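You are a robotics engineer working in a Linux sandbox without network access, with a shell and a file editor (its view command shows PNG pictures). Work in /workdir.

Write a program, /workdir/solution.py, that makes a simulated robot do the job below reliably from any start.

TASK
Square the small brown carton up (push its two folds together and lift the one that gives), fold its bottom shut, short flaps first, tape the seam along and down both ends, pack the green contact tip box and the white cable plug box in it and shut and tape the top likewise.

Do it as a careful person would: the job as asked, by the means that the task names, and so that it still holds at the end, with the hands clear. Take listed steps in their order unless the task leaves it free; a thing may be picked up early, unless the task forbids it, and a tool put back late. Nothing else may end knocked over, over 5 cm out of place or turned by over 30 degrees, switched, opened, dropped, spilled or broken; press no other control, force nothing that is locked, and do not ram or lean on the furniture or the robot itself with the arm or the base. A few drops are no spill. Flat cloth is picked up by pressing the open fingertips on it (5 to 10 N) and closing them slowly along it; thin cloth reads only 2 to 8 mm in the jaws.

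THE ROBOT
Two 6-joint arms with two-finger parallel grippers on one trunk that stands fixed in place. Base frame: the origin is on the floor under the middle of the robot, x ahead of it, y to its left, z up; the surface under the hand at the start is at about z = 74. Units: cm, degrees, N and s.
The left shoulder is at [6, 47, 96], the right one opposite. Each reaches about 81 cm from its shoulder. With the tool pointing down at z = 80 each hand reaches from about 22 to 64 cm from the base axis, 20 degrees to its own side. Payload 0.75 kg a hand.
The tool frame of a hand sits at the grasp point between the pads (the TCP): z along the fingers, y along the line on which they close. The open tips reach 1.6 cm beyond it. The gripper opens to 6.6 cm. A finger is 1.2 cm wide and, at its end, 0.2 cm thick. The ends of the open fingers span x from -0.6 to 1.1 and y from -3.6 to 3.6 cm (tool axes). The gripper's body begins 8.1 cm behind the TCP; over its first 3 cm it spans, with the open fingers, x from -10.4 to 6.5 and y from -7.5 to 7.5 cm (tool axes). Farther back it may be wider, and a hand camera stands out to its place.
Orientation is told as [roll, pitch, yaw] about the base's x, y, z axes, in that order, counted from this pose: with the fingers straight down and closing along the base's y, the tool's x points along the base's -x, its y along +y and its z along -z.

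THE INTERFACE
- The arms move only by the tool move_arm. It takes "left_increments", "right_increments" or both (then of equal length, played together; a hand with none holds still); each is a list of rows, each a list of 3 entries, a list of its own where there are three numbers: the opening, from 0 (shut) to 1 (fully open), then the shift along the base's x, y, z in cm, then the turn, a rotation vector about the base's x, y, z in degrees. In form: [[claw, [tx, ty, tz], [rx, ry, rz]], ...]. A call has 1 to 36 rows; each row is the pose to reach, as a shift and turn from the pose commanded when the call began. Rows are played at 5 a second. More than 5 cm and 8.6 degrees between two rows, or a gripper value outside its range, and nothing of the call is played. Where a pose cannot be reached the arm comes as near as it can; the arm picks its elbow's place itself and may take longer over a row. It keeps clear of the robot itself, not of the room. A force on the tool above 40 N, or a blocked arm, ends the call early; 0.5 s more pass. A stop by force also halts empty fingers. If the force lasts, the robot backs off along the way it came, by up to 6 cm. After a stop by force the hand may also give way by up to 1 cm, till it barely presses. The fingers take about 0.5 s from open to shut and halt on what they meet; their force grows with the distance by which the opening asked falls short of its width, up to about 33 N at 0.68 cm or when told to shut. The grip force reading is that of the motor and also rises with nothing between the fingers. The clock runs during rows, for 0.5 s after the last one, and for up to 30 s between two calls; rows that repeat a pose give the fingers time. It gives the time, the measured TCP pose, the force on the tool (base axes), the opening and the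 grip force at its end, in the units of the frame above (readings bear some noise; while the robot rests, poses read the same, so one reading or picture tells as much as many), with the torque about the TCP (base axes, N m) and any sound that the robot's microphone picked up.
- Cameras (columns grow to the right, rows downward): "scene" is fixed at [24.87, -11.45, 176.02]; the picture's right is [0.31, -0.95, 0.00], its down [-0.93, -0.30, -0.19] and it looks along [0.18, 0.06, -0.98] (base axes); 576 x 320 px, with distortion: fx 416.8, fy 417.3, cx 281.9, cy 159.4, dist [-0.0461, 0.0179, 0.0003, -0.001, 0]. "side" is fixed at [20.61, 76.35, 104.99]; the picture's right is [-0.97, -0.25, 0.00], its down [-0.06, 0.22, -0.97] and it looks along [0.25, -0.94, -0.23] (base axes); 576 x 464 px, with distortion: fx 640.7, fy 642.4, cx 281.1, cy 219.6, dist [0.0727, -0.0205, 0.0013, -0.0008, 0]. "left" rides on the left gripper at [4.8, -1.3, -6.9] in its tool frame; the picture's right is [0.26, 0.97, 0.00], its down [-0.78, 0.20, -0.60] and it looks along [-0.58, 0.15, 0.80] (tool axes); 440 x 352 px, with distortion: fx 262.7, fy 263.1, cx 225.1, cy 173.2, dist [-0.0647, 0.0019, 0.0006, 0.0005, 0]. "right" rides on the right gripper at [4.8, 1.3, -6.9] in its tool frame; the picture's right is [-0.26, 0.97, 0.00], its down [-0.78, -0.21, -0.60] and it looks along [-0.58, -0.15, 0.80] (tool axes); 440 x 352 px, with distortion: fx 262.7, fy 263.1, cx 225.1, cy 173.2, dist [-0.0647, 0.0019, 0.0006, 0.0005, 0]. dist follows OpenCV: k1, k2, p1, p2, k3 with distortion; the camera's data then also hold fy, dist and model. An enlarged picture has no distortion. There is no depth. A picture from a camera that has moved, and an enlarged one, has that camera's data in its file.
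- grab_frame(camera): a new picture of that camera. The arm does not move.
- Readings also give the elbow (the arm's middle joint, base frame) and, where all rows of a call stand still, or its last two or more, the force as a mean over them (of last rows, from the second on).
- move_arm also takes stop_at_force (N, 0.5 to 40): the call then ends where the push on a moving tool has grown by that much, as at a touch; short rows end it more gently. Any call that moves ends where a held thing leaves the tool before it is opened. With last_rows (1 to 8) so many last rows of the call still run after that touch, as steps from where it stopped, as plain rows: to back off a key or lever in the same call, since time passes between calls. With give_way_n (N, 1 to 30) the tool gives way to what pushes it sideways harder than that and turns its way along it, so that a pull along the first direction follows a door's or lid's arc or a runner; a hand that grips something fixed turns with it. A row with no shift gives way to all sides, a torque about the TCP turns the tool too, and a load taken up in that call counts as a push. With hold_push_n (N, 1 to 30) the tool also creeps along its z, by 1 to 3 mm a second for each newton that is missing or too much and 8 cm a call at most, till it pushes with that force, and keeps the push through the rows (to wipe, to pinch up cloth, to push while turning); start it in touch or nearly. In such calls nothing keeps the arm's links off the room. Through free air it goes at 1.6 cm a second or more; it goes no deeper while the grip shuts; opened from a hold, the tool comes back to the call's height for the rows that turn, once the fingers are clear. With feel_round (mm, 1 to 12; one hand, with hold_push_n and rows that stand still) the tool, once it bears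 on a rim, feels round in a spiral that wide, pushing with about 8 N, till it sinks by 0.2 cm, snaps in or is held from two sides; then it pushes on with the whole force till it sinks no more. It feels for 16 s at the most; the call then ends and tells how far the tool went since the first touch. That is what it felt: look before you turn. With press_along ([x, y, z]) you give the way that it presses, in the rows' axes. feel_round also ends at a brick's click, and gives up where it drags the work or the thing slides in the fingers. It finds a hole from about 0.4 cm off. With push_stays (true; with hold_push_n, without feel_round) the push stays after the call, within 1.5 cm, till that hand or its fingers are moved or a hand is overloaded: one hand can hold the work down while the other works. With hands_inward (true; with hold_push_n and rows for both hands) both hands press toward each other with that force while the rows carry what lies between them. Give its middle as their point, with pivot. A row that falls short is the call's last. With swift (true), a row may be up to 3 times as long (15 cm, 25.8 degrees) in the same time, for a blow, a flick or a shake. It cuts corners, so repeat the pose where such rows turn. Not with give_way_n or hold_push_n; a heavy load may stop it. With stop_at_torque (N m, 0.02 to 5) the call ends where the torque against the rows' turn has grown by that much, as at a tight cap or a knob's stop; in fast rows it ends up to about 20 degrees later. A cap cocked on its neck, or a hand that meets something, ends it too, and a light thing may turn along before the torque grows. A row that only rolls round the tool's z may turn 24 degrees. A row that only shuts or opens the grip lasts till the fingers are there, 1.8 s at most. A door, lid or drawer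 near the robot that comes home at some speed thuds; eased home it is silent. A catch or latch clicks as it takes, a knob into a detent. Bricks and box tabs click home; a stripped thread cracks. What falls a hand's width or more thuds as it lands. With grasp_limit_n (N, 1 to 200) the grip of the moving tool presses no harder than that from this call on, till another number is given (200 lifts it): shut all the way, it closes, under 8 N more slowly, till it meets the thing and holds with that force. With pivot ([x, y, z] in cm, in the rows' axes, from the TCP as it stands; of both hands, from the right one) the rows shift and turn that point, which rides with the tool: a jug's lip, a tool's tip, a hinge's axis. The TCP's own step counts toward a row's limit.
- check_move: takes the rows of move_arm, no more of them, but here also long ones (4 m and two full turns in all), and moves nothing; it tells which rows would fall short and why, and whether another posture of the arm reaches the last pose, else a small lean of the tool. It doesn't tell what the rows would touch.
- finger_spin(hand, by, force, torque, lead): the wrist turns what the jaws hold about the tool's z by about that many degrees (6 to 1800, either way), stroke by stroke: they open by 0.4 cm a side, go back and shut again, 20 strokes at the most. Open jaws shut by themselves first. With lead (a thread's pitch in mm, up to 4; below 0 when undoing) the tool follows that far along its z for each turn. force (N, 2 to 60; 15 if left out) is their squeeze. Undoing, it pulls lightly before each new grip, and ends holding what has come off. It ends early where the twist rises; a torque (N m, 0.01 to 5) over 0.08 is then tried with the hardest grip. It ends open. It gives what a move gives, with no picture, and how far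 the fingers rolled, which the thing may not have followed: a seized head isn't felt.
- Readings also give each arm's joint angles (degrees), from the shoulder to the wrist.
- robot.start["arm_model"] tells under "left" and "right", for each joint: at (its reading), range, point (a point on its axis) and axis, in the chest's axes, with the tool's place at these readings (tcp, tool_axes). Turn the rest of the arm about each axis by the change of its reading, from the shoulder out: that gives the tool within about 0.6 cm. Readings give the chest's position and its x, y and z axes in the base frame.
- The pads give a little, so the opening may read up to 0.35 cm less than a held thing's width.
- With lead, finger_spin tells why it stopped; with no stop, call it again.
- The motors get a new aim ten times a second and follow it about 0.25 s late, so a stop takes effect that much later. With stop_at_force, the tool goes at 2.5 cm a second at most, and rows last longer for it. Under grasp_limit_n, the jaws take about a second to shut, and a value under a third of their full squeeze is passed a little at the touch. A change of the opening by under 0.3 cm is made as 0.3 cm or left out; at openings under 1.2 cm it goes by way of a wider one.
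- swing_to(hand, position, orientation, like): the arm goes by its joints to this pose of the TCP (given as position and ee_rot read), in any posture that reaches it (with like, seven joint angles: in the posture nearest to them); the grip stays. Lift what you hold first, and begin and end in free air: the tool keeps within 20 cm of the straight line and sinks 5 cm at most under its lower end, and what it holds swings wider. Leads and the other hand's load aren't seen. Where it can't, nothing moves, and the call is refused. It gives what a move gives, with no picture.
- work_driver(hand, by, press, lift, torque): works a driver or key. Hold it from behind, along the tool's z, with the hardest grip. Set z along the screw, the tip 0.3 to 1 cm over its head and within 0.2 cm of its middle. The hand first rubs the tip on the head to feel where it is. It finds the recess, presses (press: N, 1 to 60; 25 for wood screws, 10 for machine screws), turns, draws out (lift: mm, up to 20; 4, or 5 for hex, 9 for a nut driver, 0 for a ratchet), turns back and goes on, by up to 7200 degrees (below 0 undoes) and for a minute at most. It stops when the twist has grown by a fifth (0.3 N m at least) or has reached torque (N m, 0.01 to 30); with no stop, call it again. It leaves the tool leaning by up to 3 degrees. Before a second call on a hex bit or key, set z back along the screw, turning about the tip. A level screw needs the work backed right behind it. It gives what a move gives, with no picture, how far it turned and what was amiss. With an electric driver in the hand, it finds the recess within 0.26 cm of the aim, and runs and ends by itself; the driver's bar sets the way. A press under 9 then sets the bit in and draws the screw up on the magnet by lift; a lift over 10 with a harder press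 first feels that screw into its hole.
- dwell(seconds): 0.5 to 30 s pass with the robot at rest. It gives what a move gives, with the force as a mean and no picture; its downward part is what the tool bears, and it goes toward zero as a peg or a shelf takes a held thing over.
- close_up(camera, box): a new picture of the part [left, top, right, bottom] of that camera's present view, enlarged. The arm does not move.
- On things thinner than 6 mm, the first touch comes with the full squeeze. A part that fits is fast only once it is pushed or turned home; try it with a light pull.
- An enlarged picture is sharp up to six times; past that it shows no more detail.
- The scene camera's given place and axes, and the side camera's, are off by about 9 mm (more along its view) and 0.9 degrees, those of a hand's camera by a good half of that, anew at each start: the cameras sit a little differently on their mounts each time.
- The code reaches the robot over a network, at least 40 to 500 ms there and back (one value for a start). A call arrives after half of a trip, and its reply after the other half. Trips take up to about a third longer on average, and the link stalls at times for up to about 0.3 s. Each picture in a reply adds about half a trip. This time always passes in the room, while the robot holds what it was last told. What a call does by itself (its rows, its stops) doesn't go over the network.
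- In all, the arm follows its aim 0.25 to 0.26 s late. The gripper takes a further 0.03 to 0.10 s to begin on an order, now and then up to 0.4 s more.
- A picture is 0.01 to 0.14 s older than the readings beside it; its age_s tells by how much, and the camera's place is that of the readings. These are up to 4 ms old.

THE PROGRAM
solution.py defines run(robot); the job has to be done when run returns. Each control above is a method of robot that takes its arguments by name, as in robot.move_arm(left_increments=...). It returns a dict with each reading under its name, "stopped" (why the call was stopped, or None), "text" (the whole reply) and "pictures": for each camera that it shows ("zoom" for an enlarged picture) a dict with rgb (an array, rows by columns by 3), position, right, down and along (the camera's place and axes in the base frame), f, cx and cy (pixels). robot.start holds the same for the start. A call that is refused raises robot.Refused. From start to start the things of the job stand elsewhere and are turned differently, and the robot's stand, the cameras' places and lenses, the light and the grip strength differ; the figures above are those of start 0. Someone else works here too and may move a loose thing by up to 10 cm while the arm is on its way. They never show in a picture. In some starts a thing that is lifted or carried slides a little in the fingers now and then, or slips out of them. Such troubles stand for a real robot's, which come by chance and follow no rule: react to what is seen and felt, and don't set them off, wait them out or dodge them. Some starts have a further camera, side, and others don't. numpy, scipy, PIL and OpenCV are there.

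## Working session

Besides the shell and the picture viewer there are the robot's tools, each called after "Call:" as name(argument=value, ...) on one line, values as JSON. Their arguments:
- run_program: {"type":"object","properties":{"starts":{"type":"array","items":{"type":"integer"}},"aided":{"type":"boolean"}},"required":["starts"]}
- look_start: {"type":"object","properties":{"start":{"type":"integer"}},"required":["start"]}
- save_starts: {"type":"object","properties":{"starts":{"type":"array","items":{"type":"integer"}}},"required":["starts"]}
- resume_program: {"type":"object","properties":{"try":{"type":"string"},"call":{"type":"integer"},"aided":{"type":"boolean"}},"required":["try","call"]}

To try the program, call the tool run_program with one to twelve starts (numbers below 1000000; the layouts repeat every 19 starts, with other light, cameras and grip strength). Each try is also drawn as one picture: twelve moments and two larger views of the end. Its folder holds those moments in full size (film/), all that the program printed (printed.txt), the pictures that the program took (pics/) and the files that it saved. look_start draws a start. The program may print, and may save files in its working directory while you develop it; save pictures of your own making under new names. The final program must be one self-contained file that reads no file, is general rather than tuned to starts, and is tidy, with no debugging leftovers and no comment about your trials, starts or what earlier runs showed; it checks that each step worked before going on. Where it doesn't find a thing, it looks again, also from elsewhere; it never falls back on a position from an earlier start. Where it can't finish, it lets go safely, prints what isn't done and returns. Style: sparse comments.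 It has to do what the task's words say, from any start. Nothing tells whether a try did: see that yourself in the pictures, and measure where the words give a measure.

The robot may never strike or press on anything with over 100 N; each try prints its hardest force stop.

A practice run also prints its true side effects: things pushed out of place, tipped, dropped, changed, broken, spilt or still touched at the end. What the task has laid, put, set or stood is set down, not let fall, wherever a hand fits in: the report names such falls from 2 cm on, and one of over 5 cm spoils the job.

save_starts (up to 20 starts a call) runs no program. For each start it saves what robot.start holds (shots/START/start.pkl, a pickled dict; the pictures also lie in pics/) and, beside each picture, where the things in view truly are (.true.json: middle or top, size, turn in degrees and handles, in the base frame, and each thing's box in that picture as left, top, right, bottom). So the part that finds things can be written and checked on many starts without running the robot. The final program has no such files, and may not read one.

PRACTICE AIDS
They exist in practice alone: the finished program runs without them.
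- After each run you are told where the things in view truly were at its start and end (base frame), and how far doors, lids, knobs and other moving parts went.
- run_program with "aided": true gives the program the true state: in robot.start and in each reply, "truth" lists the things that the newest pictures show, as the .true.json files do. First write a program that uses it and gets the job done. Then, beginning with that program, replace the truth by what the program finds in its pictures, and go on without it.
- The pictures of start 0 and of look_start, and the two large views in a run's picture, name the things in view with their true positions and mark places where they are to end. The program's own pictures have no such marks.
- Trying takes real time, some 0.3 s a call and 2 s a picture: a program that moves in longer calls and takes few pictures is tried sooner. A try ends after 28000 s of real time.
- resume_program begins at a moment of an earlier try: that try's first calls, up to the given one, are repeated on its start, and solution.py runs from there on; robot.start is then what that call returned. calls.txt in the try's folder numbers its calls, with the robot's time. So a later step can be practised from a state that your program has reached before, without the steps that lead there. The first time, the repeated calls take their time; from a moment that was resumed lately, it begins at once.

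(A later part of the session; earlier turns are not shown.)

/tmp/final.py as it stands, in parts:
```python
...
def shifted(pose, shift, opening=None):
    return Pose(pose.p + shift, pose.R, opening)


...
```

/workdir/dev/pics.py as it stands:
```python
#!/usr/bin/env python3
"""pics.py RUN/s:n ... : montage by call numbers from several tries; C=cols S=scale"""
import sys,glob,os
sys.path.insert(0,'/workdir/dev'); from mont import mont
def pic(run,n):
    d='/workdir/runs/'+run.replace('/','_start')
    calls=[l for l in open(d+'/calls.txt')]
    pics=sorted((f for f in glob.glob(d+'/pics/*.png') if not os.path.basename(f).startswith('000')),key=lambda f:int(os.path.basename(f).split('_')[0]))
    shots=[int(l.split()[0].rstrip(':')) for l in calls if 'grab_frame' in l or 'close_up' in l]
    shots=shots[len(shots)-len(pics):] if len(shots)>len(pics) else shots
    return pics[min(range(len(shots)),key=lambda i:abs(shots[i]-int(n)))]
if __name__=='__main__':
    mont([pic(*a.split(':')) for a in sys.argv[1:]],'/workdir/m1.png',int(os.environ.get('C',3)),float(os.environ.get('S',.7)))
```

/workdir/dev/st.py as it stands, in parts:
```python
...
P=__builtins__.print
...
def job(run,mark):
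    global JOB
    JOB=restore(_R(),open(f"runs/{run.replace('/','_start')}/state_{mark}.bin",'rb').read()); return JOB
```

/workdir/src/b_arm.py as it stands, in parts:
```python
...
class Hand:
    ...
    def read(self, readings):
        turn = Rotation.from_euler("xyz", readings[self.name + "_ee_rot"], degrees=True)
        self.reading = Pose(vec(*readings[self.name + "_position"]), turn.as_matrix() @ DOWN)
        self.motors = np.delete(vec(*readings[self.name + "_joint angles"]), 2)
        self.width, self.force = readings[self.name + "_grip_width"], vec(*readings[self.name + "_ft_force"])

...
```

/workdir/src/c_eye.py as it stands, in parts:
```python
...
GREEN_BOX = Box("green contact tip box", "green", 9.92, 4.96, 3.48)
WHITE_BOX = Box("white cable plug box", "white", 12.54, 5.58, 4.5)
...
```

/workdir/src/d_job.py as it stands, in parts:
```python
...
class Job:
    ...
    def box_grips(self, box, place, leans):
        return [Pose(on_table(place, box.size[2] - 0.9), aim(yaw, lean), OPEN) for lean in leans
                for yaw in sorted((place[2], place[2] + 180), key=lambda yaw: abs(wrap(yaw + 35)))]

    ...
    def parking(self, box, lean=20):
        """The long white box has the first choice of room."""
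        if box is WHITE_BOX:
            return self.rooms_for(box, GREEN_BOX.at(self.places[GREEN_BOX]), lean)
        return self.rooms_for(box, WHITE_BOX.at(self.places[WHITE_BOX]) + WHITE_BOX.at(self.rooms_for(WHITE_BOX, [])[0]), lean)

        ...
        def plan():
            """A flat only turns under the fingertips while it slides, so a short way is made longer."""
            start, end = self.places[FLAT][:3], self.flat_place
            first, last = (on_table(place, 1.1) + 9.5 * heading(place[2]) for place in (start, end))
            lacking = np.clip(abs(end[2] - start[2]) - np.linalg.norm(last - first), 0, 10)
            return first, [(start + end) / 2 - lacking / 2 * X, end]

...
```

View /workdir/m1.png

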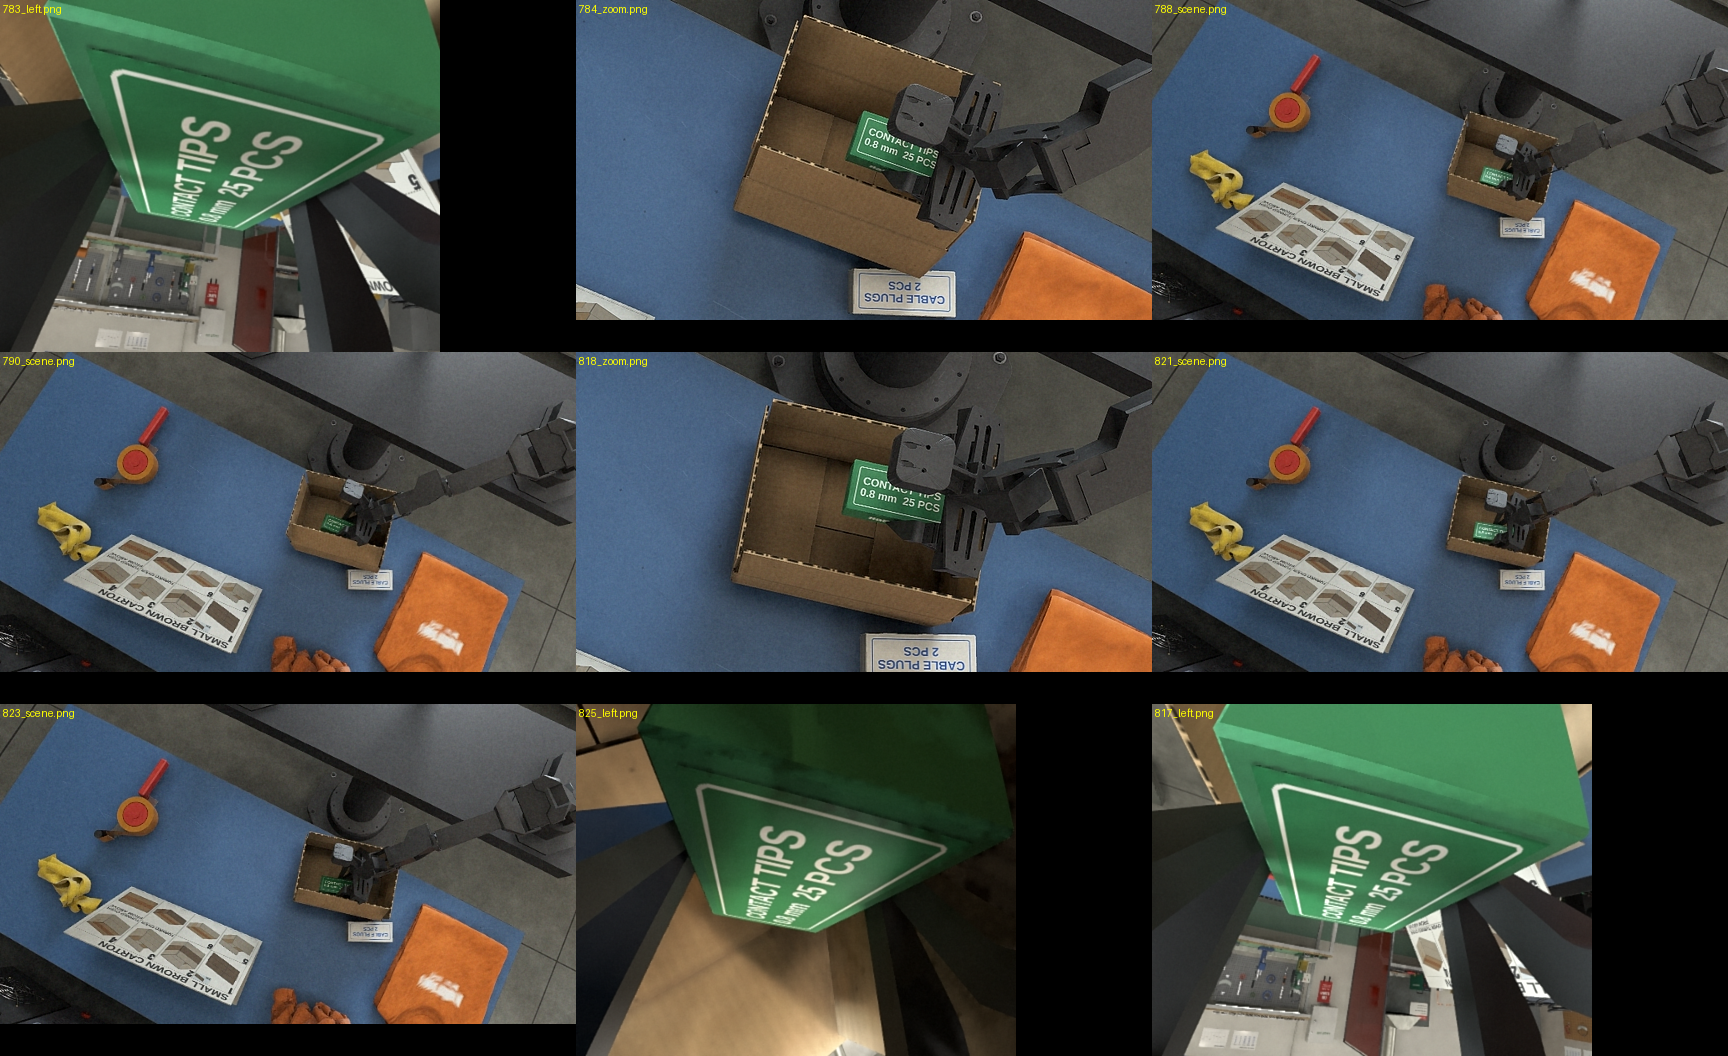

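```bash
cd /workdir; awk '/MARK tape /{f=1} /MARK turn_upright/{f=0} f' runs/101_start41/log.txt | cut -c1-220; grep -n "lay \|see .*white" runs/101_start41/log.txt | head -20; S=1.0 C=3 python3 dev/pics.py 101/41:684 101/41:708 101/41:716 101/41:720 101/41:722 101/41:729 101/41:730 101/41:735 101/41:736
```

```text
MARK tape 682
  see 683 carto 1 [ 45.4 -10.4 -45.9   1.7  90.   90.   90.   90. ] [0.2 0.1 0.1]
  see 691 carto 3 [ 45.4 -10.5 -45.8   2.2  90.   90.   90.   90. ] [ 0.4 -0.1  0.2]
   697 clamp 0 l[ 0.23 -0.21  0.  ] r[ 0.01 -0.15 -0.26]  F l[-12.  16.   2.] r[19. -9. -3.] [52.2, -4.9, 87.7] 135.00 90
   699 clamp 0 l[-0.01 -0.1  -0.09] r[-0.23 -0.12 -0.1 ]  F l[-2.  6. -4.] r[12. -9. -4.] [54.5, 0.4, 87.6] 118.00 90
   701 clamp 0 l[ 0.02 -0.09 -0.1 ] r[-0.01  0.02  0.28]  F l[-7. 12.  2.] r[ 8. -9. -3.] [56.3, 5.2, 87.7] 101.00 90
  see 706 carto 3 [ 47.8   3.8 -78.4   2.4  90.   90.   90.   90. ] [ 0.2 -0.1  1.6]
   712 clamp 180 l[0.41 0.27 0.48] r[ 0.06  0.21 -0.03]  F l[-7. 16.  2.] r[  2. -12.   2.] [55.5, 6.4, 87.7] 103.00 90
   714 clamp 216 l[ 0.27 -0.    0.12] r[-0.15 -0.14 -0.94]  F l[-3. 12. -4.] r[  4. -10.  -4.] [54.9, 6.0, 86.5] 103.00 57
   716 clamp 252 l[ 0.19 -0.12  0.45] r[-0.07 -0.22 -0.71]  F l[-7. 13.  1.] r[ 9. -8. -4.] [52.0, 5.1, 82.4] 103.00 21
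   718 clamp 288 l[ 0.06 -0.24  0.48] r[-0.1  -0.25 -1.27]  F l[-8. 12.  0.] r[10. -9. -5.] [47.3, 3.9, 80.2] 100.00 15
   720 clamp 324 l[ 0.08 -0.03  0.28] r[-0.12 -0.02 -0.29]  F l[-0. 13.  2.] r[ -4. -14.   2.] [42.5, 2.9, 79.9] 99.00 50
   722 clamp 360 l[ 0.46 -0.07  0.74] r[ 0.33 -0.3   0.57]  F l[-7. 17.  4.] r[ -3. -15.   6.] [39.7, 2.4, 80.9] 99.00 85
  see 729 carto 1 [ 47.3   4.8 -82.4  -1.1   0.    0.    0.    0. ] [0.3 0.4 0.6]
  open 108.43
3:  see 9 white 2 [ 63.    5.5 -91.7] [-0.1 -0.7  0.3]
12:  lay 36.67 [ 48.67  -8.41 -90.  ] [ 47.67 -15.   -68.  ] [ 47.67   3.82 -80.  ]
16:  see 62 white 1 [ 63.4   6.3 -91.2] [0.3 0.1 0.8]
19:  see 67 white 1 [ 58.8   9.8 -90.5] [0.2 0.1 0.5]
20:  see 69 white 1 [ 58.7   9.8 -91.1] [ 0.1  0.1 -0.1]
23:  see 74 white 1 [ 54.   12.9 -90.5] [0.2 0.1 0.5]
24:  see 76 white 1 None near [ 54.  13. -91.] 
25:  see 77 white 2 [ 53.9  12.9 -89.4] [0.1 0.1 1.6]
27:  see 88 white 1 [ 53.9  12.8 -89.7] [0.2 0.1 0.3]
28:  see 90 white 1 [ 53.8  12.9 -89.4] [0.1 0.2 0.6]
30:  see 101 white 1 [ 53.6  13.  -89.2] [0.1 0.3 0.8]
31:  see 103 white 1 [ 53.7  12.8 -89.9] [0.2 0.1 0.1]
33:  see 114 white 1 [ 53.5  13.  -89.6] [0.2 0.3 0.4]
```

View /workdir/m1.png

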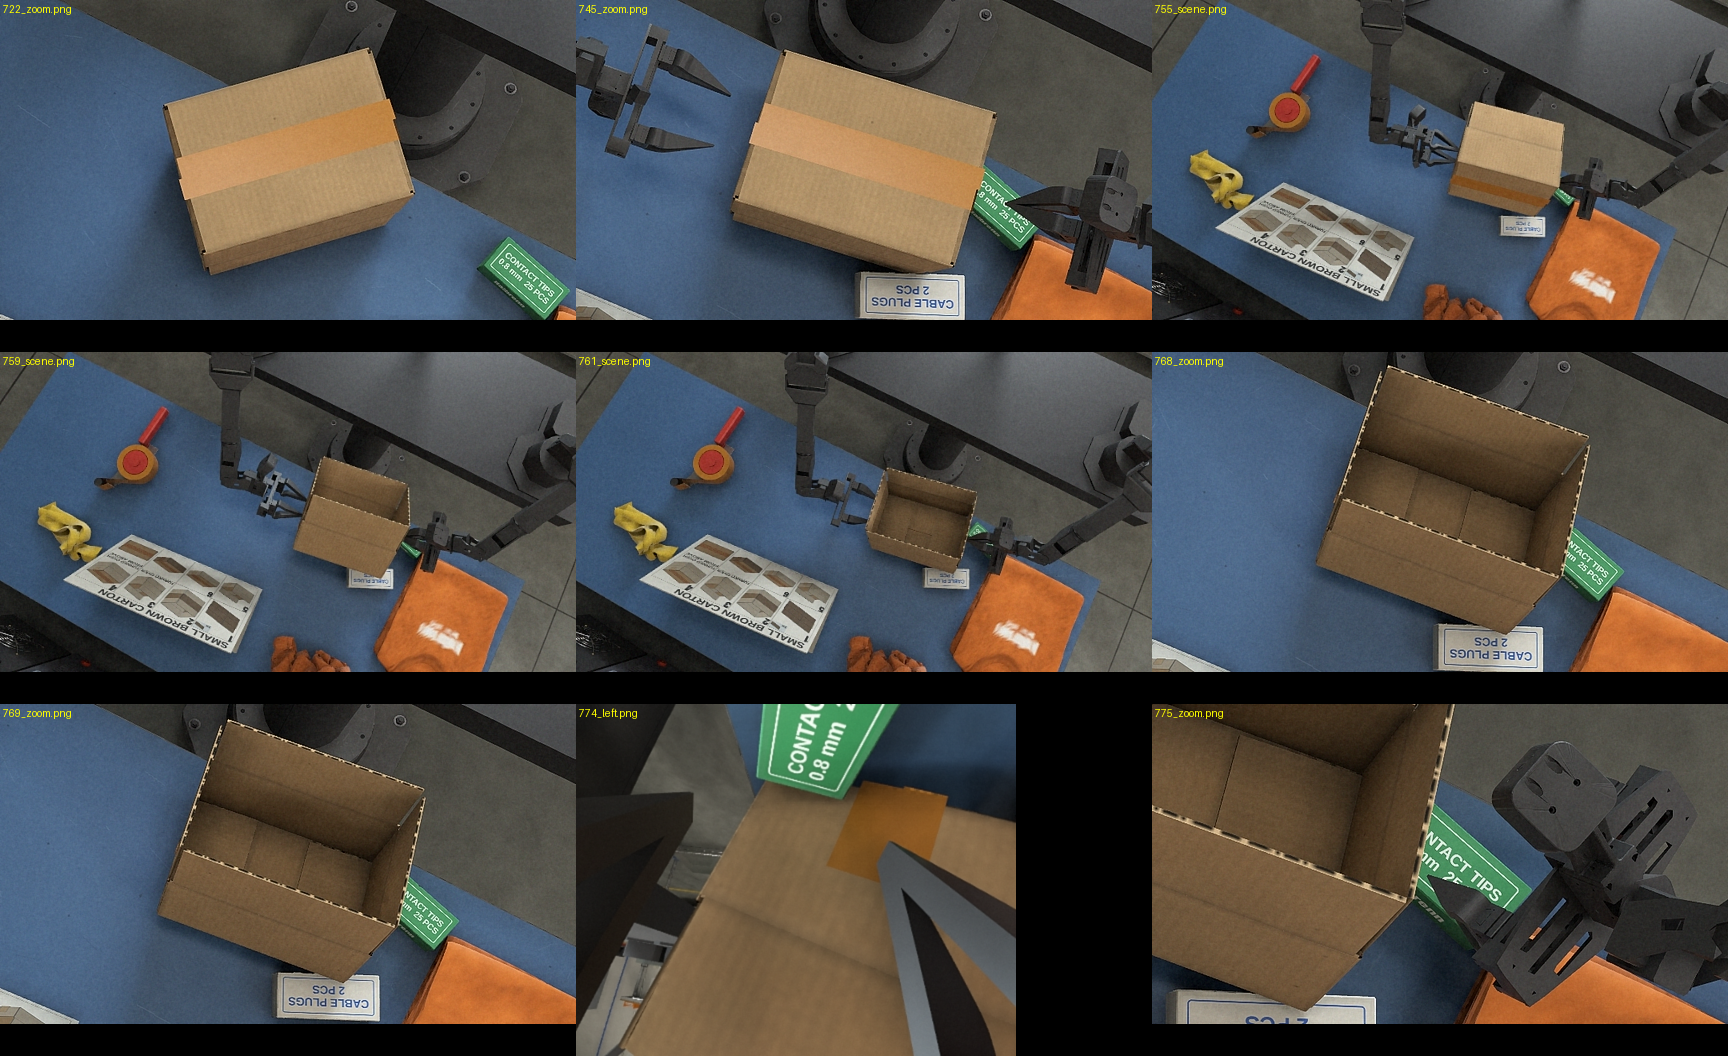

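```bash
cd /workdir; sed -n 1,45p runs/101_start41/log.txt | cut -c1-200; cat dev/st.py; cat dev/vroom.py; S=1.2 C=2 python3 dev/pics.py 101/41:2 101/41:118
```

```text
  see 5 flat  2 [ 53.8 -17.4 -91.2] 
  see 7 green 2 [ 48.6  14.9 -73. ] [-0.  -0.8  0. ]
  see 9 white 2 [ 63.    5.5 -91.7] [-0.1 -0.7  0.3]
  cal True 15 [-0.75 -0.16  0.31  1.51 -0.76  0.42] [ 0.84  0.07  0.11 -2.43 -1.55 -1.62]
  see 44 tape  2 [ 58.9 -59.8 -14.2] 
  see 44 tape  2 [ 58.8 -60.    9.3] 
  see 44 tape  2 None near [ 59. -62.   4.] 
  see 44 tape  2 None near [ 54. -60. -36.] 
  see 44 tape  2 None near [  58.  -57. -180.] 
  gun lies 0 [ 58.94 -59.8  -14.18] None
MARK survey 47
  lay 36.67 [ 48.67  -8.41 -90.  ] [ 47.67 -15.   -68.  ] [ 47.67   3.82 -80.  ]
  see 49 green 1 [ 48.7  15.8 -72.8] [0.1 0.1 0.2]
   54 gripped 4.97 l[0.08 0.02 0.37] r[-0.3   0.2  -0.28] 
  see 60 green 1 [  42.1   22.4 -105.2] [ 0.1  0.1 -0.2]
  see 62 white 1 [ 63.4   6.3 -91.2] [0.3 0.1 0.8]
   64 touch F l[-11.   8.  22.] r[ 0. -0.  1.] l[-0.19  0.05  0.02] r[-0.32  0.16 -0.28] 
   65 drag F l[ 9. -6. 13.] r[-1.  0. -0.] l[ 0.04 -0.02 -0.  ] r[-0.32  0.16 -0.28] 
  see 67 white 1 [ 58.8   9.8 -90.5] [0.2 0.1 0.5]
  see 69 white 1 [ 58.7   9.8 -91.1] [ 0.1  0.1 -0.1]
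   71 touch F l[-5.  4. 23.] r[-0.  0. -1.] l[-0.1   0.51 -0.14] r[-0.32  0.16 -0.28] 
   72 drag F l[10. -6. 14.] r[1. 0. 0.] l[-0.01  0.08 -0.08] r[-0.32  0.16 -0.28] 
  see 74 white 1 [ 54.   12.9 -90.5] [0.2 0.1 0.5]
  see 76 white 1 None near [ 54.  13. -91.] 
  see 77 white 2 [ 53.9  12.9 -89.4] [0.1 0.1 1.6]
   82 gripped 5.46 l[0.29 0.24 0.3 ] r[-0.32  0.16 -0.28] 
  see 88 white 1 [ 53.9  12.8 -89.7] [0.2 0.1 0.3]
  see 90 white 1 [ 53.8  12.9 -89.4] [0.1 0.2 0.6]
   95 gripped 5.46 l[ 0.08 -0.27  0.2 ] r[-0.3   0.19 -0.28] 
  see 101 white 1 [ 53.6  13.  -89.2] [0.1 0.3 0.8]
  see 103 white 1 [ 53.7  12.8 -89.9] [0.2 0.1 0.1]
   108 gripped 5.46 l[-0.07  0.01 -0.35] r[-0.3   0.19 -0.28] 
  see 114 white 1 [ 53.5  13.  -89.6] [0.2 0.3 0.4]
MARK clear_boxes 116
  see 118 flat  2 [ 54.3 -16.7 -90.9   2. ] [0.4 0.1 0.1]
  see 121 flat  2 [ 54.3 -16.7 -90.9   1.8] [0.4 0.1 0.1]
   123 touch F l[1. 1. 0.] r[-5. -4. 26.] l[-0.38 -0.01 -0.12] r[-0.52 -0.1   0.06] 
   125 drag F l[2. 1. 0.] r[ 8. -3. 15.] l[-0.41 -0.02 -0.18] r[ 0.31 -0.43  0.15] 
  see 127 flat  1 [ 49.5  -8.8 -90.5   1.3] [0.4 0.  0.5]
  see 131 flat  3 [ 49.5  -8.7 -90.5   1.8] [0.4 0.1 0.5]
  >> 136 stopped in row 2 (left hand): the force on the tool passed its limit at 40 N (the readings are from after the stop); the commanded pose is now the measured one
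  stoplag left 1 2 [-1.87  2.93 -7.09] [50.4   3.98 79.98] [ 42.  58.  47.  10.  64. -55.]
  RETRY the arm was stopped: stopped in row 2 (left hand): the force on the tool passed its limit at 40 N (the readings are from after the stop); the commanded pose is now the measured one attempt>squ
  see 144 flat  2 [ 49.5  -8.7 -90.5   1.9] [0.4 0.1 0.5]
  see 148 flat  3 [ 49.5  -8.7 -90.5   2.2] [0.4 0.1 0.5]
"""exec: gives job(run, mark) restored offline"""
import sys,pickle,glob,os
os.chdir('/workdir')
exec(''.join(open(f).read() for f in sorted(glob.glob('src/[a-z]_*.py'))+['src/dev_head.py']))
def log(*a): __builtins__.print(*a)
P=__builtins__.print
class _R:
    start={}; Refused=Exception
def job(run,mark):
    global JOB
    JOB=restore(_R(),open(f"runs/{run.replace('/','_start')}/state_{mark}.bin",'rb').read()); return JOB
"""vroom.py RUN starts : simulate parking offline from the survey state, draw"""
import sys,pickle,glob,os
os.chdir('/workdir')
MOCK=False
exec(''.join(open(f).read() for f in sorted(glob.glob('src/[a-z]_*.py'))+['src/dev_head.py']))
def log(*a): print(*a)
class R0: start={}; Refused=Exception
def load(run,mark='survey'):
    return restore(R0(),open(f'runs/{run.replace("/","_start")}/state_{mark}.bin','rb').read())
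def outline(im,solids,col):
    for c in solids: cv2.polylines(im,[cv2.convexHull(((c-MAP[0,0])[:,1::-1]*PER_CM*2).astype(np.int32))],True,col,1)
def picture(J,extra=()):
    im=cv2.resize(np.dstack([J.free*90+40]*3).astype(np.uint8),None,fx=2,fy=2,interpolation=cv2.INTER_NEAREST)
    outline(im,FLAT.at(J.flat_place),(0,200,255)); outline(im,UPRIGHT.at((*J.pack_place,*UNFOLDED))[:1],(255,160,0))
    outline(im,Thing("", "", block((-18, 30), (-14, 14), (0,)), block((-29, 0), (-4.5, 4.5), (0,))).at(J.flat_place),(0,120,160))
    outline(im,[drum(17,(0,))+on_table(J.work_place)],(200,100,0))
    for solids,col in extra: outline(im,solids,col)
    return im[:400,420:][::-1,::-1]
if __name__=='__main__':
    ims=[]
    for s in sys.argv[1:]:
        J=load(s); ex=[(b.at(J.places[b]),(90,90,255)) for b in BOXES]+[(FLAT.at(J.places[FLAT]),(0,90,90))]; out=[]
        def pick(box,*a): J.left.holds=box; J.box_lean=20
        def put(room=None):
            b=J.left.holds; J.places[b]=J.parking(b)[0] if room is None else room; out.append(b.name[0]+str(J.places[b].round())); J.left.holds=None
        J.pick_box=pick; J.set_box_down=put; J.rest=lambda *a:None
        J.clear_boxes(); print(s,J.edge.round(),' '.join(out))
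        ex+=[(WHITE_BOX.at(J.places[WHITE_BOX]),(255,255,255)),(GREEN_BOX.at(J.places[GREEN_BOX]),(0,255,0))]
        im=picture(J,ex).copy(); cv2.putText(im,s,(5,20),0,.6,(0,255,255),2); ims.append(im)
    while len(ims)%4: ims.append(ims[0]*0)
    cv2.imwrite('m1.png',cv2.resize(np.vstack([np.hstack(ims[i:i+4]) for i in range(0,len(ims),4)]),None,fx=.8,fy=.8,interpolation=cv2.INTER_AREA))
```

View /workdir/m1.png

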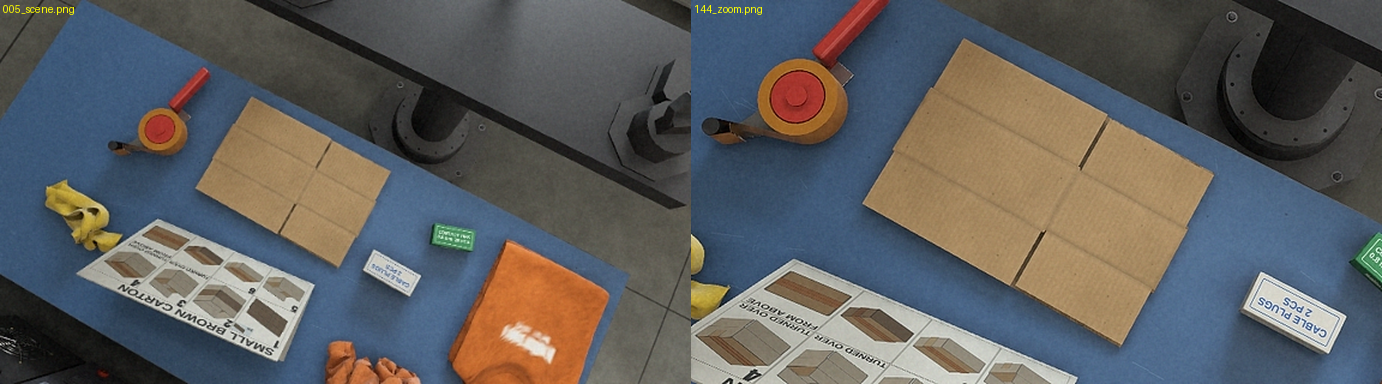

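```bash
cd /workdir; python3 - <<'E'
exec(open('/workdir/dev/st.py').read())
j=job('101/41','clear_boxes')
P(j.box_lean,j.places[WHITE_BOX],j.places[GREEN_BOX])
h=j.left
for lean in (20,28,12,35,42,0):
    rooms=j.parking(WHITE_BOX,lean)
    P(lean,[ (r.round(), [round(h.plan([shifted(g,6*Z),g])[0],1) for g in j.box_grips(WHITE_BOX,r,[lean])]) for r in rooms])
E
python3 dev/vroom.py 101/41 101/39 100/22 101/45
```

```text
19.999999999999993 [ 53.51  12.98 -89.6 ] [  42.14   22.44 -105.16]
20 [(array([ 62.,  20., -75.]), [np.float64(9.1), np.float64(-53.7)]), (array([ 64.,  19., -30.]), [np.float64(9.6), np.float64(-89.7)]), (array([ 64.,  20., -45.]), [np.float64(8.6), np.float64(-85.8)]), (array([ 64.,  18., -15.]), [np.float64(8.3), np.float64(-91.2)]), (array([ 63.,  20., -60.]), [np.float64(9.2), np.float64(-71.7)]), (array([64., 20.,  0.]), [np.float64(8.3), np.float64(-82.8)]), (array([ 60.,  20., -90.]), [np.float64(8.6), np.float64(-32.5)]), (array([ 60.,  20., -90.]), [np.float64(8.4), np.float64(-32.2)]), (array([64., 21., 15.]), [np.float64(8.4), np.float64(-68.5)]), (array([62., 21., 30.]), [np.float64(8.6), np.float64(-46.4)])]
28 [(array([ 61.,  19., -90.]), [np.float64(7.5), np.float64(-50.2)]), (array([ 61.,  19., -90.]), [np.float64(7.3), np.float64(-49.8)]), (array([ 61.,  20., -75.]), [np.float64(12.8), np.float64(-65.4)]), (array([ 64.,  20., -60.]), [np.float64(11.8), np.float64(-93.0)]), (array([ 66.,  18., -45.]), [np.float64(8.5), np.float64(-121.2)]), (array([ 66.,  17., -30.]), [np.float64(8.5), np.float64(-129.5)]), (array([ 65.,  17., -15.]), [np.float64(9.6), np.float64(-123.3)]), (array([65., 19.,  0.]), [np.float64(9.8), np.float64(-111.2)]), (array([65., 20., 15.]), [np.float64(7.8), np.float64(-97.1)]), (array([63., 21., 30.]), [np.float64(7.2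), np.float64(-69.9)])]
12 [(array([ 62.,  21., -15.]), [np.float64(10.1), np.float64(-47.4)]), (array([62., 21.,  0.]), [np.float64(10.4), np.float64(-41.5)]), (array([ 62.,  21., -30.]), [np.float64(9.3), np.float64(-50.1)]), (array([61., 22., 15.]), [np.float64(9.9), np.float64(-33.7)]), (array([ 62.,  20., -45.]), [np.float64(9.2), np.float64(-47.1)]), (array([ 60.,  20., -75.]), [np.float64(9.5), np.float64(-27.8)]), (array([ 61.,  20., -60.]), [np.float64(9.5), np.float64(-38.8)])]
35 [(array([ 61.,  19., -90.]), [np.float64(8.0), np.float64(-59.0)]), (array([ 61.,  19., -90.]), [np.float64(7.8), np.float64(-58.5)]), (array([ 62.,  19., -75.]), [np.float64(11.9), np.float64(-85.9)]), (array([ 63.,  20., -60.]), [np.float64(15.4), np.float64(-102.2)]), (array([ 67.,  15., -45.]), [np.float64(7.1), np.float64(-154.0)]), (array([ 66.,  15., -15.]), [np.float64(9.1), np.float64(-152.1)]), (array([ 66.,  16., -30.]), [np.float64(10.8), np.float64(-151.4)]), (array([66., 19., 15.]), [np.float64(7.0), np.float64(-118.7)]), (array([66., 16.,  0.]), [np.float64(7.6), np.float64(-140.5)]), (array([64., 20., 30.]), [np.float64(5.9), np.float64(-87.1)])]
42 [(array([ 61.,  19., -90.]), [np.float64(7.7), np.float64(-67.9)]), (array([ 61.,  19., -90.]), [np.float64(7.5), np.float64(-67.3)]), (array([ 62.,  18., -75.]), [np.float64(11.3), np.float64(-102.5)]), (array([ 62.,  20., -60.]), [np.float64(17.6), np.float64(-110.8)]), (array([ 65.,  20., -45.]), [np.float64(16.1), np.float64(-141.1)]), (array([66., 17., 15.]), [np.float64(4.6), np.float64(-140.6)]), (array([ 66.,  18., -15.]), [np.float64(14.3), np.float64(-159.2)]), (array([66., 15.,  0.]), [np.float64(8.0), np.float64(-160.0)]), (array([ 66.,  21., -30.]), [np.float64(14.2), np.float64(-151.3)]), (array([65., 21., 30.]),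 [np.float64(4.8), np.float64(-104.4)])]
0 [(array([ 58.,  22., -30.]), [np.float64(9.9), np.float64(-1.0)]), (array([58., 22.,  0.]), [np.float64(10.4), np.float64(10.4)]), (array([ 58.,  22., -15.]), [np.float64(10.4), np.float64(5.7)])]
```

View /workdir/m1.png

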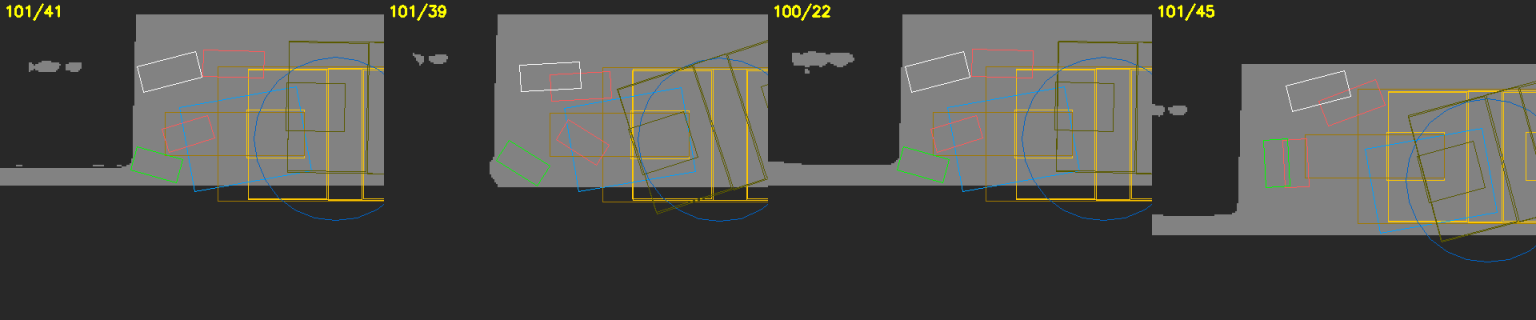

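```bash
cd /workdir; grep -h "RETRY\|FAILED" runs/09[6-9]_*/log.txt runs/10*_*/log.txt | sed 's/in row [0-9]*//; s/(the readings.*one//; s/passed its limit at [0-9]* N//' | sed 's/  */ /g' | cut -c1-170 | sort | uniq -c | sort -rn | head -50
```

```text
    128  RETRY cannot find the tape gun return_gun>find>search
     79  RETRY the right hand cannot reach its work ready_gun>topple_gun>approach><lambda>>choose
     25  RETRY the right hand cannot reach its work ready_gun>slide_gun>drag>approach>paths>choose
     23  RETRY the right hand cannot reach its work ready_gun>relay_gun>approach><lambda>>choose
     19  RETRY the tape gun is not back in its place attempt>tape>return_gun
     19  RETRY the tape gun does not stay in place ready_gun>topple_gun>approach
     19  RETRY the right hand cannot reach [ 46. -60. 100.] tape>lay_tape>bring_gun>_travel2>travel
     17  RETRY the seam is not taped all along attempt>tape
     16  RETRY a thing slipped out of the fingers return_gun>put_gun_back>_travel2>travel>move>play
     13 FAILED 2 the tape gun lies where it cannot be taken take_gun>ready_gun
     13  RETRY the tape gun does not sit well in the hand tape>lay_tape>bring_gun
     12  RETRY the right hand cannot reach its work tape>take_gun>approach><lambda>>choose
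     10 FAILED 1 the tape gun lies where it cannot be taken take_gun>ready_gun
     10 FAILED 0 the tape gun lies where it cannot be taken return_gun>take_gun>ready_gun
      8  RETRY the arm was stopped: stopped (right hand): the arm was blocked; the commanded pose is now the measured one tape>lay_tape>bring_gun>move>_play2>play
      7  RETRY cannot find the carton attempt>shut_flaps>look>find>search
      6  RETRY the right hand cannot reach its work return_gun>take_gun>approach><lambda>>choose
      5  RETRY the left hand cannot reach its work attempt>clear_boxes>set_box_down>choose
      5  RETRY the arm was stopped: stopped (right hand): the arm was blocked; the commanded pose is now the measured one return_gun>put_gun_back>_travel2>travel>move>_play2>play
      5  RETRY no tape is heard to come off the roll tape>lay_tape
      4 FAILED the tape gun is not back in its place @ attempt>tape>return_gun
      4  RETRY the left hand cannot reach its work attempt>tape>shut_flaps>pinch_long_flap>pinch>approach><lambda>>choose
      4  RETRY the green contact tip box does not go down into the carton attempt>pack>pack_box
      4  RETRY the fingers missed the flap attempt>shut_flaps>crease_long_flaps>pinch_long_flap>pinch
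      4  RETRY the arm was stopped: stopped (right hand): the force on the tool attempt>square_up>break_open>slide_flat>drag>move>play
      4  RETRY the arm was stopped: stopped (left hand): the force on the tool attempt>shut_flaps>fold_long_flaps>move>play
      4  RETRY cannot find the white cable plug box attempt>pack>pack_box>pick_box>approach>find>search
      3  RETRY the tape gun lies where it cannot be taken tape>return_gun>take_gun>ready_gun
      3  RETRY the robot refused a move (1.0015151515151517 is not a number from 0 to 1) attempt>tape>shut_flaps>pinch_long_flap>pinch>approach>_travel2>travel>move>play>call
      3  RETRY the arm was stopped: stopped (left hand): the force on the tool attempt>square_up>break_open>set_stop>settle>move>_play2>play
      3  RETRY cannot find the carton attempt>shut_flaps>crease_long_flaps>bring>look>find>search
      3  RETRY a thing slipped out of the fingers tape>lay_tape>bring_gun>_travel2>travel>move>play
      3  RETRY a thing slipped out of the fingers attempt>pack>pack_box>pick_box>move>play
      2 FAILED eply = self.call("move_arm", **{hand.name + "_increments": [
      2 FAILED cannot find the carton @ attempt>shut_flaps>look>find>search
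      2 FAILED 2 cannot find the tape gun take_gun>ready_gun>find_gun
      2 FAILED 1 the tape gun lies where it cannot be taken return_gun>take_gun>ready_gun
      2  RETRY the roller has left the seam tape>lay_tape>roll
      2  RETRY the right hand cannot reach its work tape>take_gun>ready_gun>find_gun>view_of>choose
      2  RETRY the right hand cannot reach [ 55. -60. 100.] tape>lay_tape>bring_gun>_travel2>travel
      2  RETRY the arm was stopped: stopped (right hand): the arm was blocked; the commanded pose is now the measured one tape>lay_tape>move>play
      2  RETRY cannot take hold of the tape gun ready_gun>tip_gun>grip_handle
      1 FAILED the seam is not taped all along @ attempt>tape
      1 FAILED the robot refused a move (1.0015151515151517 is not a number from 0 to 1) @ attempt>tape>shut_flaps>pinch_long_flap>pinch>approach>_travel2>travel>move>play>call
      1 FAILED the left hand cannot reach its work @ attempt>tape>shut_flaps>pinch_long_flap>pinch>approach><lambda>>choose
      1 FAILED the left hand cannot reach its work @ attempt>pack>pack_box>pick_box>approach><lambda>>choose
      1 FAILED the left hand cannot reach its work @ attempt>clear_boxes>set_box_down>choose
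      1 FAILED the green contact tip box does not go down into the carton @ attempt>pack>pack_box
      1 FAILED the fingers missed the flap @ attempt>shut_flaps>crease_long_flaps>pinch_long_flap>pinch
      1 FAILED the arm was stopped: stopped (left hand): the force on the tool @ attempt>shut_flaps>fold_long_flaps>move>play
```

```bash
cd /workdir; awk '/MARK pack/{f=1} f' runs/101_start49/log.txt | sed 's/W[0-9.]* //; s/[a-z]*B:[0-9]* *//g' | cut -c1-250
```

```text
MARK pack 499
  see 500 carto 1 [ 41.   -3.6 -82.   -1.1   0.    0.    0.    0. ] [-0.1  0.2  0. ]
  see 504 carto 3 [ 40.9  -3.4 -82.2  -1.3   0.    0.    0.    0. ] [-0.2  0.4 -0.2]
   508  F l[-4.  2. 10.] r[-1. -3.  2.] l[ 0.03 -0.34  0.76] r[ 0.2   0.03 -0.04] c:[32.5, -5.1, 79.2] y98.0 t90 leftT:2 rightT:119
   510  F l[-0. -0. -4.] r[-2. -2.  2.] l[ 0.12  0.03 -0.23] r[ 0.03  0.2  -0.12] c:[32.1, -3.8, 79.2] y97.0 t90 rightT:64
  see 514 carto 2 [ 40.5  -2.5 -82.6  -1.2   0.    0.   62.    0. ] [-0.2  0.3  0.4]
  see 519 carto 2 [ 40.5  -2.5 -82.5  -1.    0.    0.   62.    0. ] [-0.2  0.2  0.5]
   522 pinched 0.23 l[ 0.14 -0.05 -0.25] r[-0.58  0.08 -0.47] c:[32.1, -3.8, 79.2] y97.0 t90 rightT:64
  see 523 carto 1 [ 40.6  -2.5 -82.8  -1.2   0.    0.   62.    0. ] [-0.2  0.3  0.2]
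  see 525 carto 1 [ 38.9 -14.9 -68.3  -1.2   0.    0.   62.    0. ] [-0.2  0.2 -0.3]
   529  F l[-2.  3.  1.] r[-5. -3. 17.] l[ 0.   -0.22 -0.18] r[-0.14  0.43  0.62] c:[30.4, -18.1, 79.2] y109.0 t90 leftT:119 rightT:64
   531  F l[-3.  3.  2.] r[-7.  1.  0.] l[-0.06 -0.31 -0.22] r[ 0.04  0.01 -0.28] c:[30.4, -18.2, 79.2] y110.0 t90 leftT:65 rightT:64
   535 both F l[-1. -2.  0.] r[-0.  6.  5.] l[-0.36 -0.6  -0.14] r[-0.35  0.5   0.22] c:[30.7, -19.1, 79.2] y112.0 t90 leftT:101 rightT:101
   537 twisted l[ 0.18 -0.19  1.17] r[-0.16  0.06 -0.02] backT:40 c:[32.6, -20.1, 79.2] y120.0 t90 leftT:100 rightT:103
   540 twisted l[ 0.21 -0.39  1.46] r[-0.05 -0.11  0.02] backT:66 c:[32.4, -19.9, 79.2] y118.0 t90 leftT:88 rightT:89
   543 taken F l[-2.  6. 12.] r[ 1. -2. 14.] l[ 0.22 -0.41  1.45] r[ 0.12  0.02 -0.03] backT:67 c:[32.4, -19.9, 79.2] y118.0 t90 leftT:88 rightT:89
   545 taken F l[-4.  6. 15.] r[-1. -2. 20.] l[ 0.27 -0.43  1.51] r[0.29 0.15 0.67] backT:67 c:[32.4, -19.9, 79.2] y118.0 t90 leftT:88 rightT:89
   550 pressed F l[ 2. -3. -5.] r[-1.  0. 21.] l[-0.25  0.14 -0.58] r[-0.27  0.27 -0.12] backT:90 c:[32.1, -19.5, 79.2] y120.0 t90 leftT:90 rightT:90
  see 553 carto 2 [ 39.4 -15.  -60.3  -0.4  90.    0.   90.   90. ] [-0.2  0.1 -0.3]
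  see 556 carto 2 [ 39.4 -15.  -60.3  -0.6  90.    0.   90.   90. ] [-0.3  0.2 -0.3]
   559 pinched 0.23 l[ 0.18 -0.12 -0.11] r[-0.32  0.26 -0.17] backT:90 c:[32.2, -19.5, 79.2] y120.0 t90 leftT:90 rightT:90
  >> 560 stopped in row 23 (left hand): the force on the tool passed its limit at 40 N (the readings are from after the stop); the commanded pose is now the measured one
  stoplag left 22 27 [ 0.21  0.44 -0.15] [32.08 -8.94 86.61] [ 59.  47. 100. -19. -58.  82.]
  RETRY the arm was stopped: stopped in row 23 (left hand): the force on the tool passed its limit at 40 N (the readings are from after the stop); the commanded pose is now the measured one attempt>shut_flaps>crease_long_flaps>twist>move>_play2>play
  see 569 carto 1 [ 40.  -14.3 -65.   -1.2  40.    0.   90.   90. ] [-0.2  0.2 -0. ]
  see 575 carto 2 [ 40.  -14.3 -65.1  -0.8  40.    0.   90.   90. ] [-0.2  0.2 -0.1]
   578 pinched 0.27 l[ 0.33  0.02 -0.17] r[-0.07 -0.   -0.22] backT:41 c:[32.4, -18.0, 79.2] y114.0 t90 frontT:35 leftT:87 rightT:88
  see 579 carto 1 [ 40.1 -14.2 -65.8  -1.7  40.    0.   90.   90. ] [-0.3  0.3  0.2]
   582 twisted l[ 0.6  -0.08  1.56] r[-0.22  0.37 -0.46] backT:67 c:[32.3, -18.1, 79.3] y113.0 t90 frontT:35 leftT:88 rightT:89
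   585 taken F l[ 3. -0. 14.] r[ 3. -0. 13.] l[ 0.66 -0.07  1.51] r[-0.27  0.24 -0.54] backT:67 c:[32.3, -18.2, 79.2] y113.0 t90 frontT:35 leftT:88 rightT:89
   587 taken F l[ 2.  2. 14.] r[ 2. -2. 21.] l[ 0.66 -0.07  1.51] r[-0.17  0.3   0.16] backT:67 c:[32.3, -18.2, 79.2] y113.0 t90 frontT:35 leftT:88 rightT:89
   592 pressed F l[ 3. -3. -5.] r[-2. -2. 21.] l[-0.18  0.32 -0.65] r[-0.45  0.41 -0.13] backT:90 c:[32.1, -17.9, 79.2] y115.0 t90 frontT:35 leftT:90 rightT:90
  see 595 carto 2 [ 39.8 -14.  -64.9  -0.7  90.    0.   90.   90. ] [-0.2  0.2  0.1]
  RETRY the fingers missed the flap attempt>shut_flaps>crease_long_flaps>pinch_long_flap>pinch
  see 606 carto 1 [ 40.3 -15.3 -66.   -1.2  40.    0.   90.   90. ] [-0.2  0.2  0. ]
  see 612 carto 2 [ 40.3 -15.3 -66.1  -0.6  40.    0.   90.   90. ] [-0.2  0.2 -0.1]
   615 pinched 0.27 l[-0.07 -0.16  0.02] r[-0.72  0.27 -0.27] backT:42 c:[32.7, -19.0, 79.2] y113.0 t90 frontT:35 leftT:87 rightT:88
  see 616 carto 1 [ 40.4 -15.2 -66.4  -1.9  40.    0.   90.   90. ] [-0.3  0.4  0.6]
  see 618 carto 1 [ 39.4 -14.8 -67.5  -1.8  40.    0.   90.   90. ] [-0.3  0.3  0.5]
   621 twisted l[ 0.43 -0.26  1.65] r[-0.16  0.26 -0.48] backT:69 c:[31.6, -18.8, 79.2] y112.0 t90 frontT:35 leftT:88 rightT:89
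   624 taken F l[-3.  5. 13.] r[ 2. -2. 10.] l[ 0.44 -0.27  1.56] r[-0.38  0.14 -0.72] backT:69 c:[31.6, -18.8, 79.2] y112.0 t90 frontT:35 leftT:88 rightT:89
   626 taken F l[-2.  6. 15.] r[ 1. -2. 16.] l[ 0.44 -0.27  1.56] r[-0.2   0.25 -0.03] backT:69 c:[31.6, -18.8, 79.2] y112.0 t90 frontT:35 leftT:88 rightT:89
   628 taken F l[-1.  6. 13.] r[ 1. -3. 25.] l[ 0.47 -0.25  1.56] r[-0.09  0.29  0.49] backT:69 c:[31.6, -18.8, 79.2] y112.0 t90 frontT:35 leftT:88 rightT:89
   633 pressed F l[ 2. -3. -4.] r[-0.  1. 22.] l[-0.25  0.21 -0.68] r[-0.6   0.64 -0.16] backT:90 c:[31.3, -18.3, 79.2] y114.0 t90 frontT:35 leftT:90 rightT:90
  see 636 carto 2 [ 39.  -14.6 -65.9  -0.9  90.    0.   90.   90. ] [-0.3  0.2  0.1]
  RETRY the fingers missed the flap attempt>shut_flaps>crease_long_flaps>pinch_long_flap>pinch
  see 646 carto 1 [ 39.4 -15.7 -67.   -1.4  40.    0.   90.   90. ] [-0.2  0.2 -0. ]
  see 652 carto 2 [ 39.4 -15.7 -67.1  -1.4  40.    0.   90.   90. ] [-0.2  0.2 -0.1]
   656 pinched 0.23 l[ 0.16 -0.12  0.09] r[-0.66  0.13 -0.04] backT:41 c:[31.7, -19.2, 79.2] y112.0 t90 frontT:35 leftT:87 rightT:88
  see 657 carto 1 [ 39.5 -15.6 -67.6  -2.2  40.    0.   90.   90. ] [-0.3  0.3  0.4]
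   660 twisted l[ 0.56 -0.48  1.51] r[ 0.04  0.33 -0.36] backT:68 c:[31.8, -19.5, 79.3] y111.0 t90 frontT:35 leftT:88 rightT:89
   663 taken F l[-0.  2. 14.] r[ 1. -1. 10.] l[ 0.62 -0.47  1.52] r[-0.27  0.17 -0.54] backT:68 c:[31.8, -19.5, 79.2] y111.0 t90 frontT:35 leftT:88 rightT:89
   665 taken F l[ 1.  1. 13.] r[ 2. -2. 21.] l[ 0.65 -0.5   1.59] r[-0.14  0.22  0.11] backT:68 c:[31.8, -19.5, 79.2] y111.0 t90 frontT:35 leftT:88 rightT:89
   670 pressed F l[ 2. -2. -5.] r[-1. -3. 22.] l[ 0.07  0.17 -0.57] r[-0.46  0.28 -0.13] backT:90 c:[31.7, -19.3, 79.2] y112.0 t90 frontT:35 leftT:90 rightT:90
  see 673 carto 2 [ 39.5 -15.8 -67.4  -1.   90.    0.   90.   90. ] [-0.2  0.3  0.6]
  RETRY the fingers missed the flap attempt>shut_flaps>crease_long_flaps>pinch_long_flap>pinch
  see 682 carto 1 [ 39.9 -16.8 -68.3  -1.3  40.    0.   90.   90. ] [-0.2  0.2 -0.3]
  see 688 carto 2 [ 39.9 -16.8 -68.2  -1.2  40.    0.   90.   90. ] [-0.2  0.2 -0.2]
   691 pinched 0.27 l[ 0.07 -0.09 -0.06] r[-0.45  0.13 -0.1 ] backT:42 c:[32.1, -20.1, 79.2] y111.0 t90 frontT:35 leftT:87 rightT:88
  see 692 carto 1 [ 40.  -16.7 -68.7  -2.   40.    0.   90.   90. ] [-0.3  0.3  0.3]
  see 694 carto 1 [ 38.8 -15.  -68.3  -1.7  40.    0.   90.   90. ] [-0.2  0.2 -0.3]
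   697 twisted l[ 0.23 -0.17  1.24] r[-0.3   0.26 -0.3 ] backT:69 c:[31.1, -18.7, 79.2] y112.0 t90 frontT:35 leftT:88 rightT:89
   700 taken F l[-2.  6. 12.] r[ 1. -2. 15.] l[ 0.3  -0.21  1.29] r[-0.39  0.14 -0.63] backT:69 c:[31.1, -18.7, 79.2] y112.0 t90 frontT:35 leftT:88 rightT:89
   702 taken F l[-2.  5. 13.] r[ 0. -3. 19.] l[ 0.32 -0.2   1.29] r[-0.26  0.21  0.01] backT:69 c:[31.1, -18.7, 79.2] y112.0 t90 frontT:35 leftT:88 rightT:89
   704 taken F l[-3.  8. 14.] r[-1. -4. 25.] l[ 0.34 -0.24  1.35] r[-0.11  0.33  0.61] backT:69 c:[31.1, -18.7, 79.2] y112.0 t90 frontT:35 leftT:88 rightT:89
   709 pressed F l[ 4. -3. -4.] r[-4.  0. 21.] l[-0.09  0.09 -0.73] r[-0.75  0.7  -0.18] backT:90 c:[30.7, -18.1, 79.2] y114.0 t90 frontT:35 leftT:90 rightT:90
  see 712 carto 2 [ 38.4 -14.4 -66.1  -0.8  90.    0.   90.   90. ] [-0.2  0.2 -0.1]
  RETRY the fingers missed the flap attempt>shut_flaps>crease_long_flaps>pinch_long_flap>pinch
  see 723 carto 1 [ 39.6 -18.1 -57.5  -1.3  40.    0.   90.   90. ] [-0.3  0.2  0.5]
  see 728 carto 2 [ 39.6 -18.  -57.6  -1.5  40.    0.   90.   90. ] [-0.3  0.3  0.4]
   731 pinched 0.27 l[ 0.15 -0.06 -0.05] r[-0.51  0.01 -0.33] backT:42 c:[32.6, -22.8, 79.2] y122.0 t90 frontT:35 leftT:88 rightT:88
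  see 732 carto 1 [ 39.7 -18.  -58.1  -2.1  40.    0.   90.   90. ] [-0.3  0.2 -0.1]
  see 734 carto 1 [ 38.3 -15.1 -68.3  -1.8  40.    0.   90.   90. ] [-0.3  0.2 -0.3]
   737 twisted l[ 0.13 -0.23  0.98] r[-0.04  0.13 -0.63] backT:69 c:[30.8, -18.7, 79.2] y111.0 t90 frontT:35 leftT:88 rightT:89
   740 taken F l[-4.  6. 11.] r[ 1. -2.  8.] l[ 0.17 -0.29  1.03] r[-0.25  0.02 -0.62] backT:69 c:[30.8, -18.7, 79.2] y111.0 t90 frontT:35 leftT:88 rightT:89
   742 taken F l[-4.  6. 11.] r[-1. -2. 16.] l[ 0.2  -0.27  1.03] r[-0.01  0.12  0.11] backT:70 c:[30.8, -18.7, 79.2] y111.0 t90 frontT:35 leftT:88 rightT:89
   747 pressed F l[ 2. -2. -5.] r[-2. -2. 20.] l[-0.05  0.16 -0.84] r[-0.45  0.27 -0.16] backT:90 c:[30.6, -18.4, 79.2] y112.0 t90 frontT:35 leftT:90 rightT:90
  see 750 carto 2 [ 38.4 -14.9 -67.2  -1.   90.    0.   90.   90. ] [-0.2  0.3  0.8]
FAILED the fingers missed the flap @ attempt>shut_flaps>crease_long_flaps>pinch_long_flap>pinch
```

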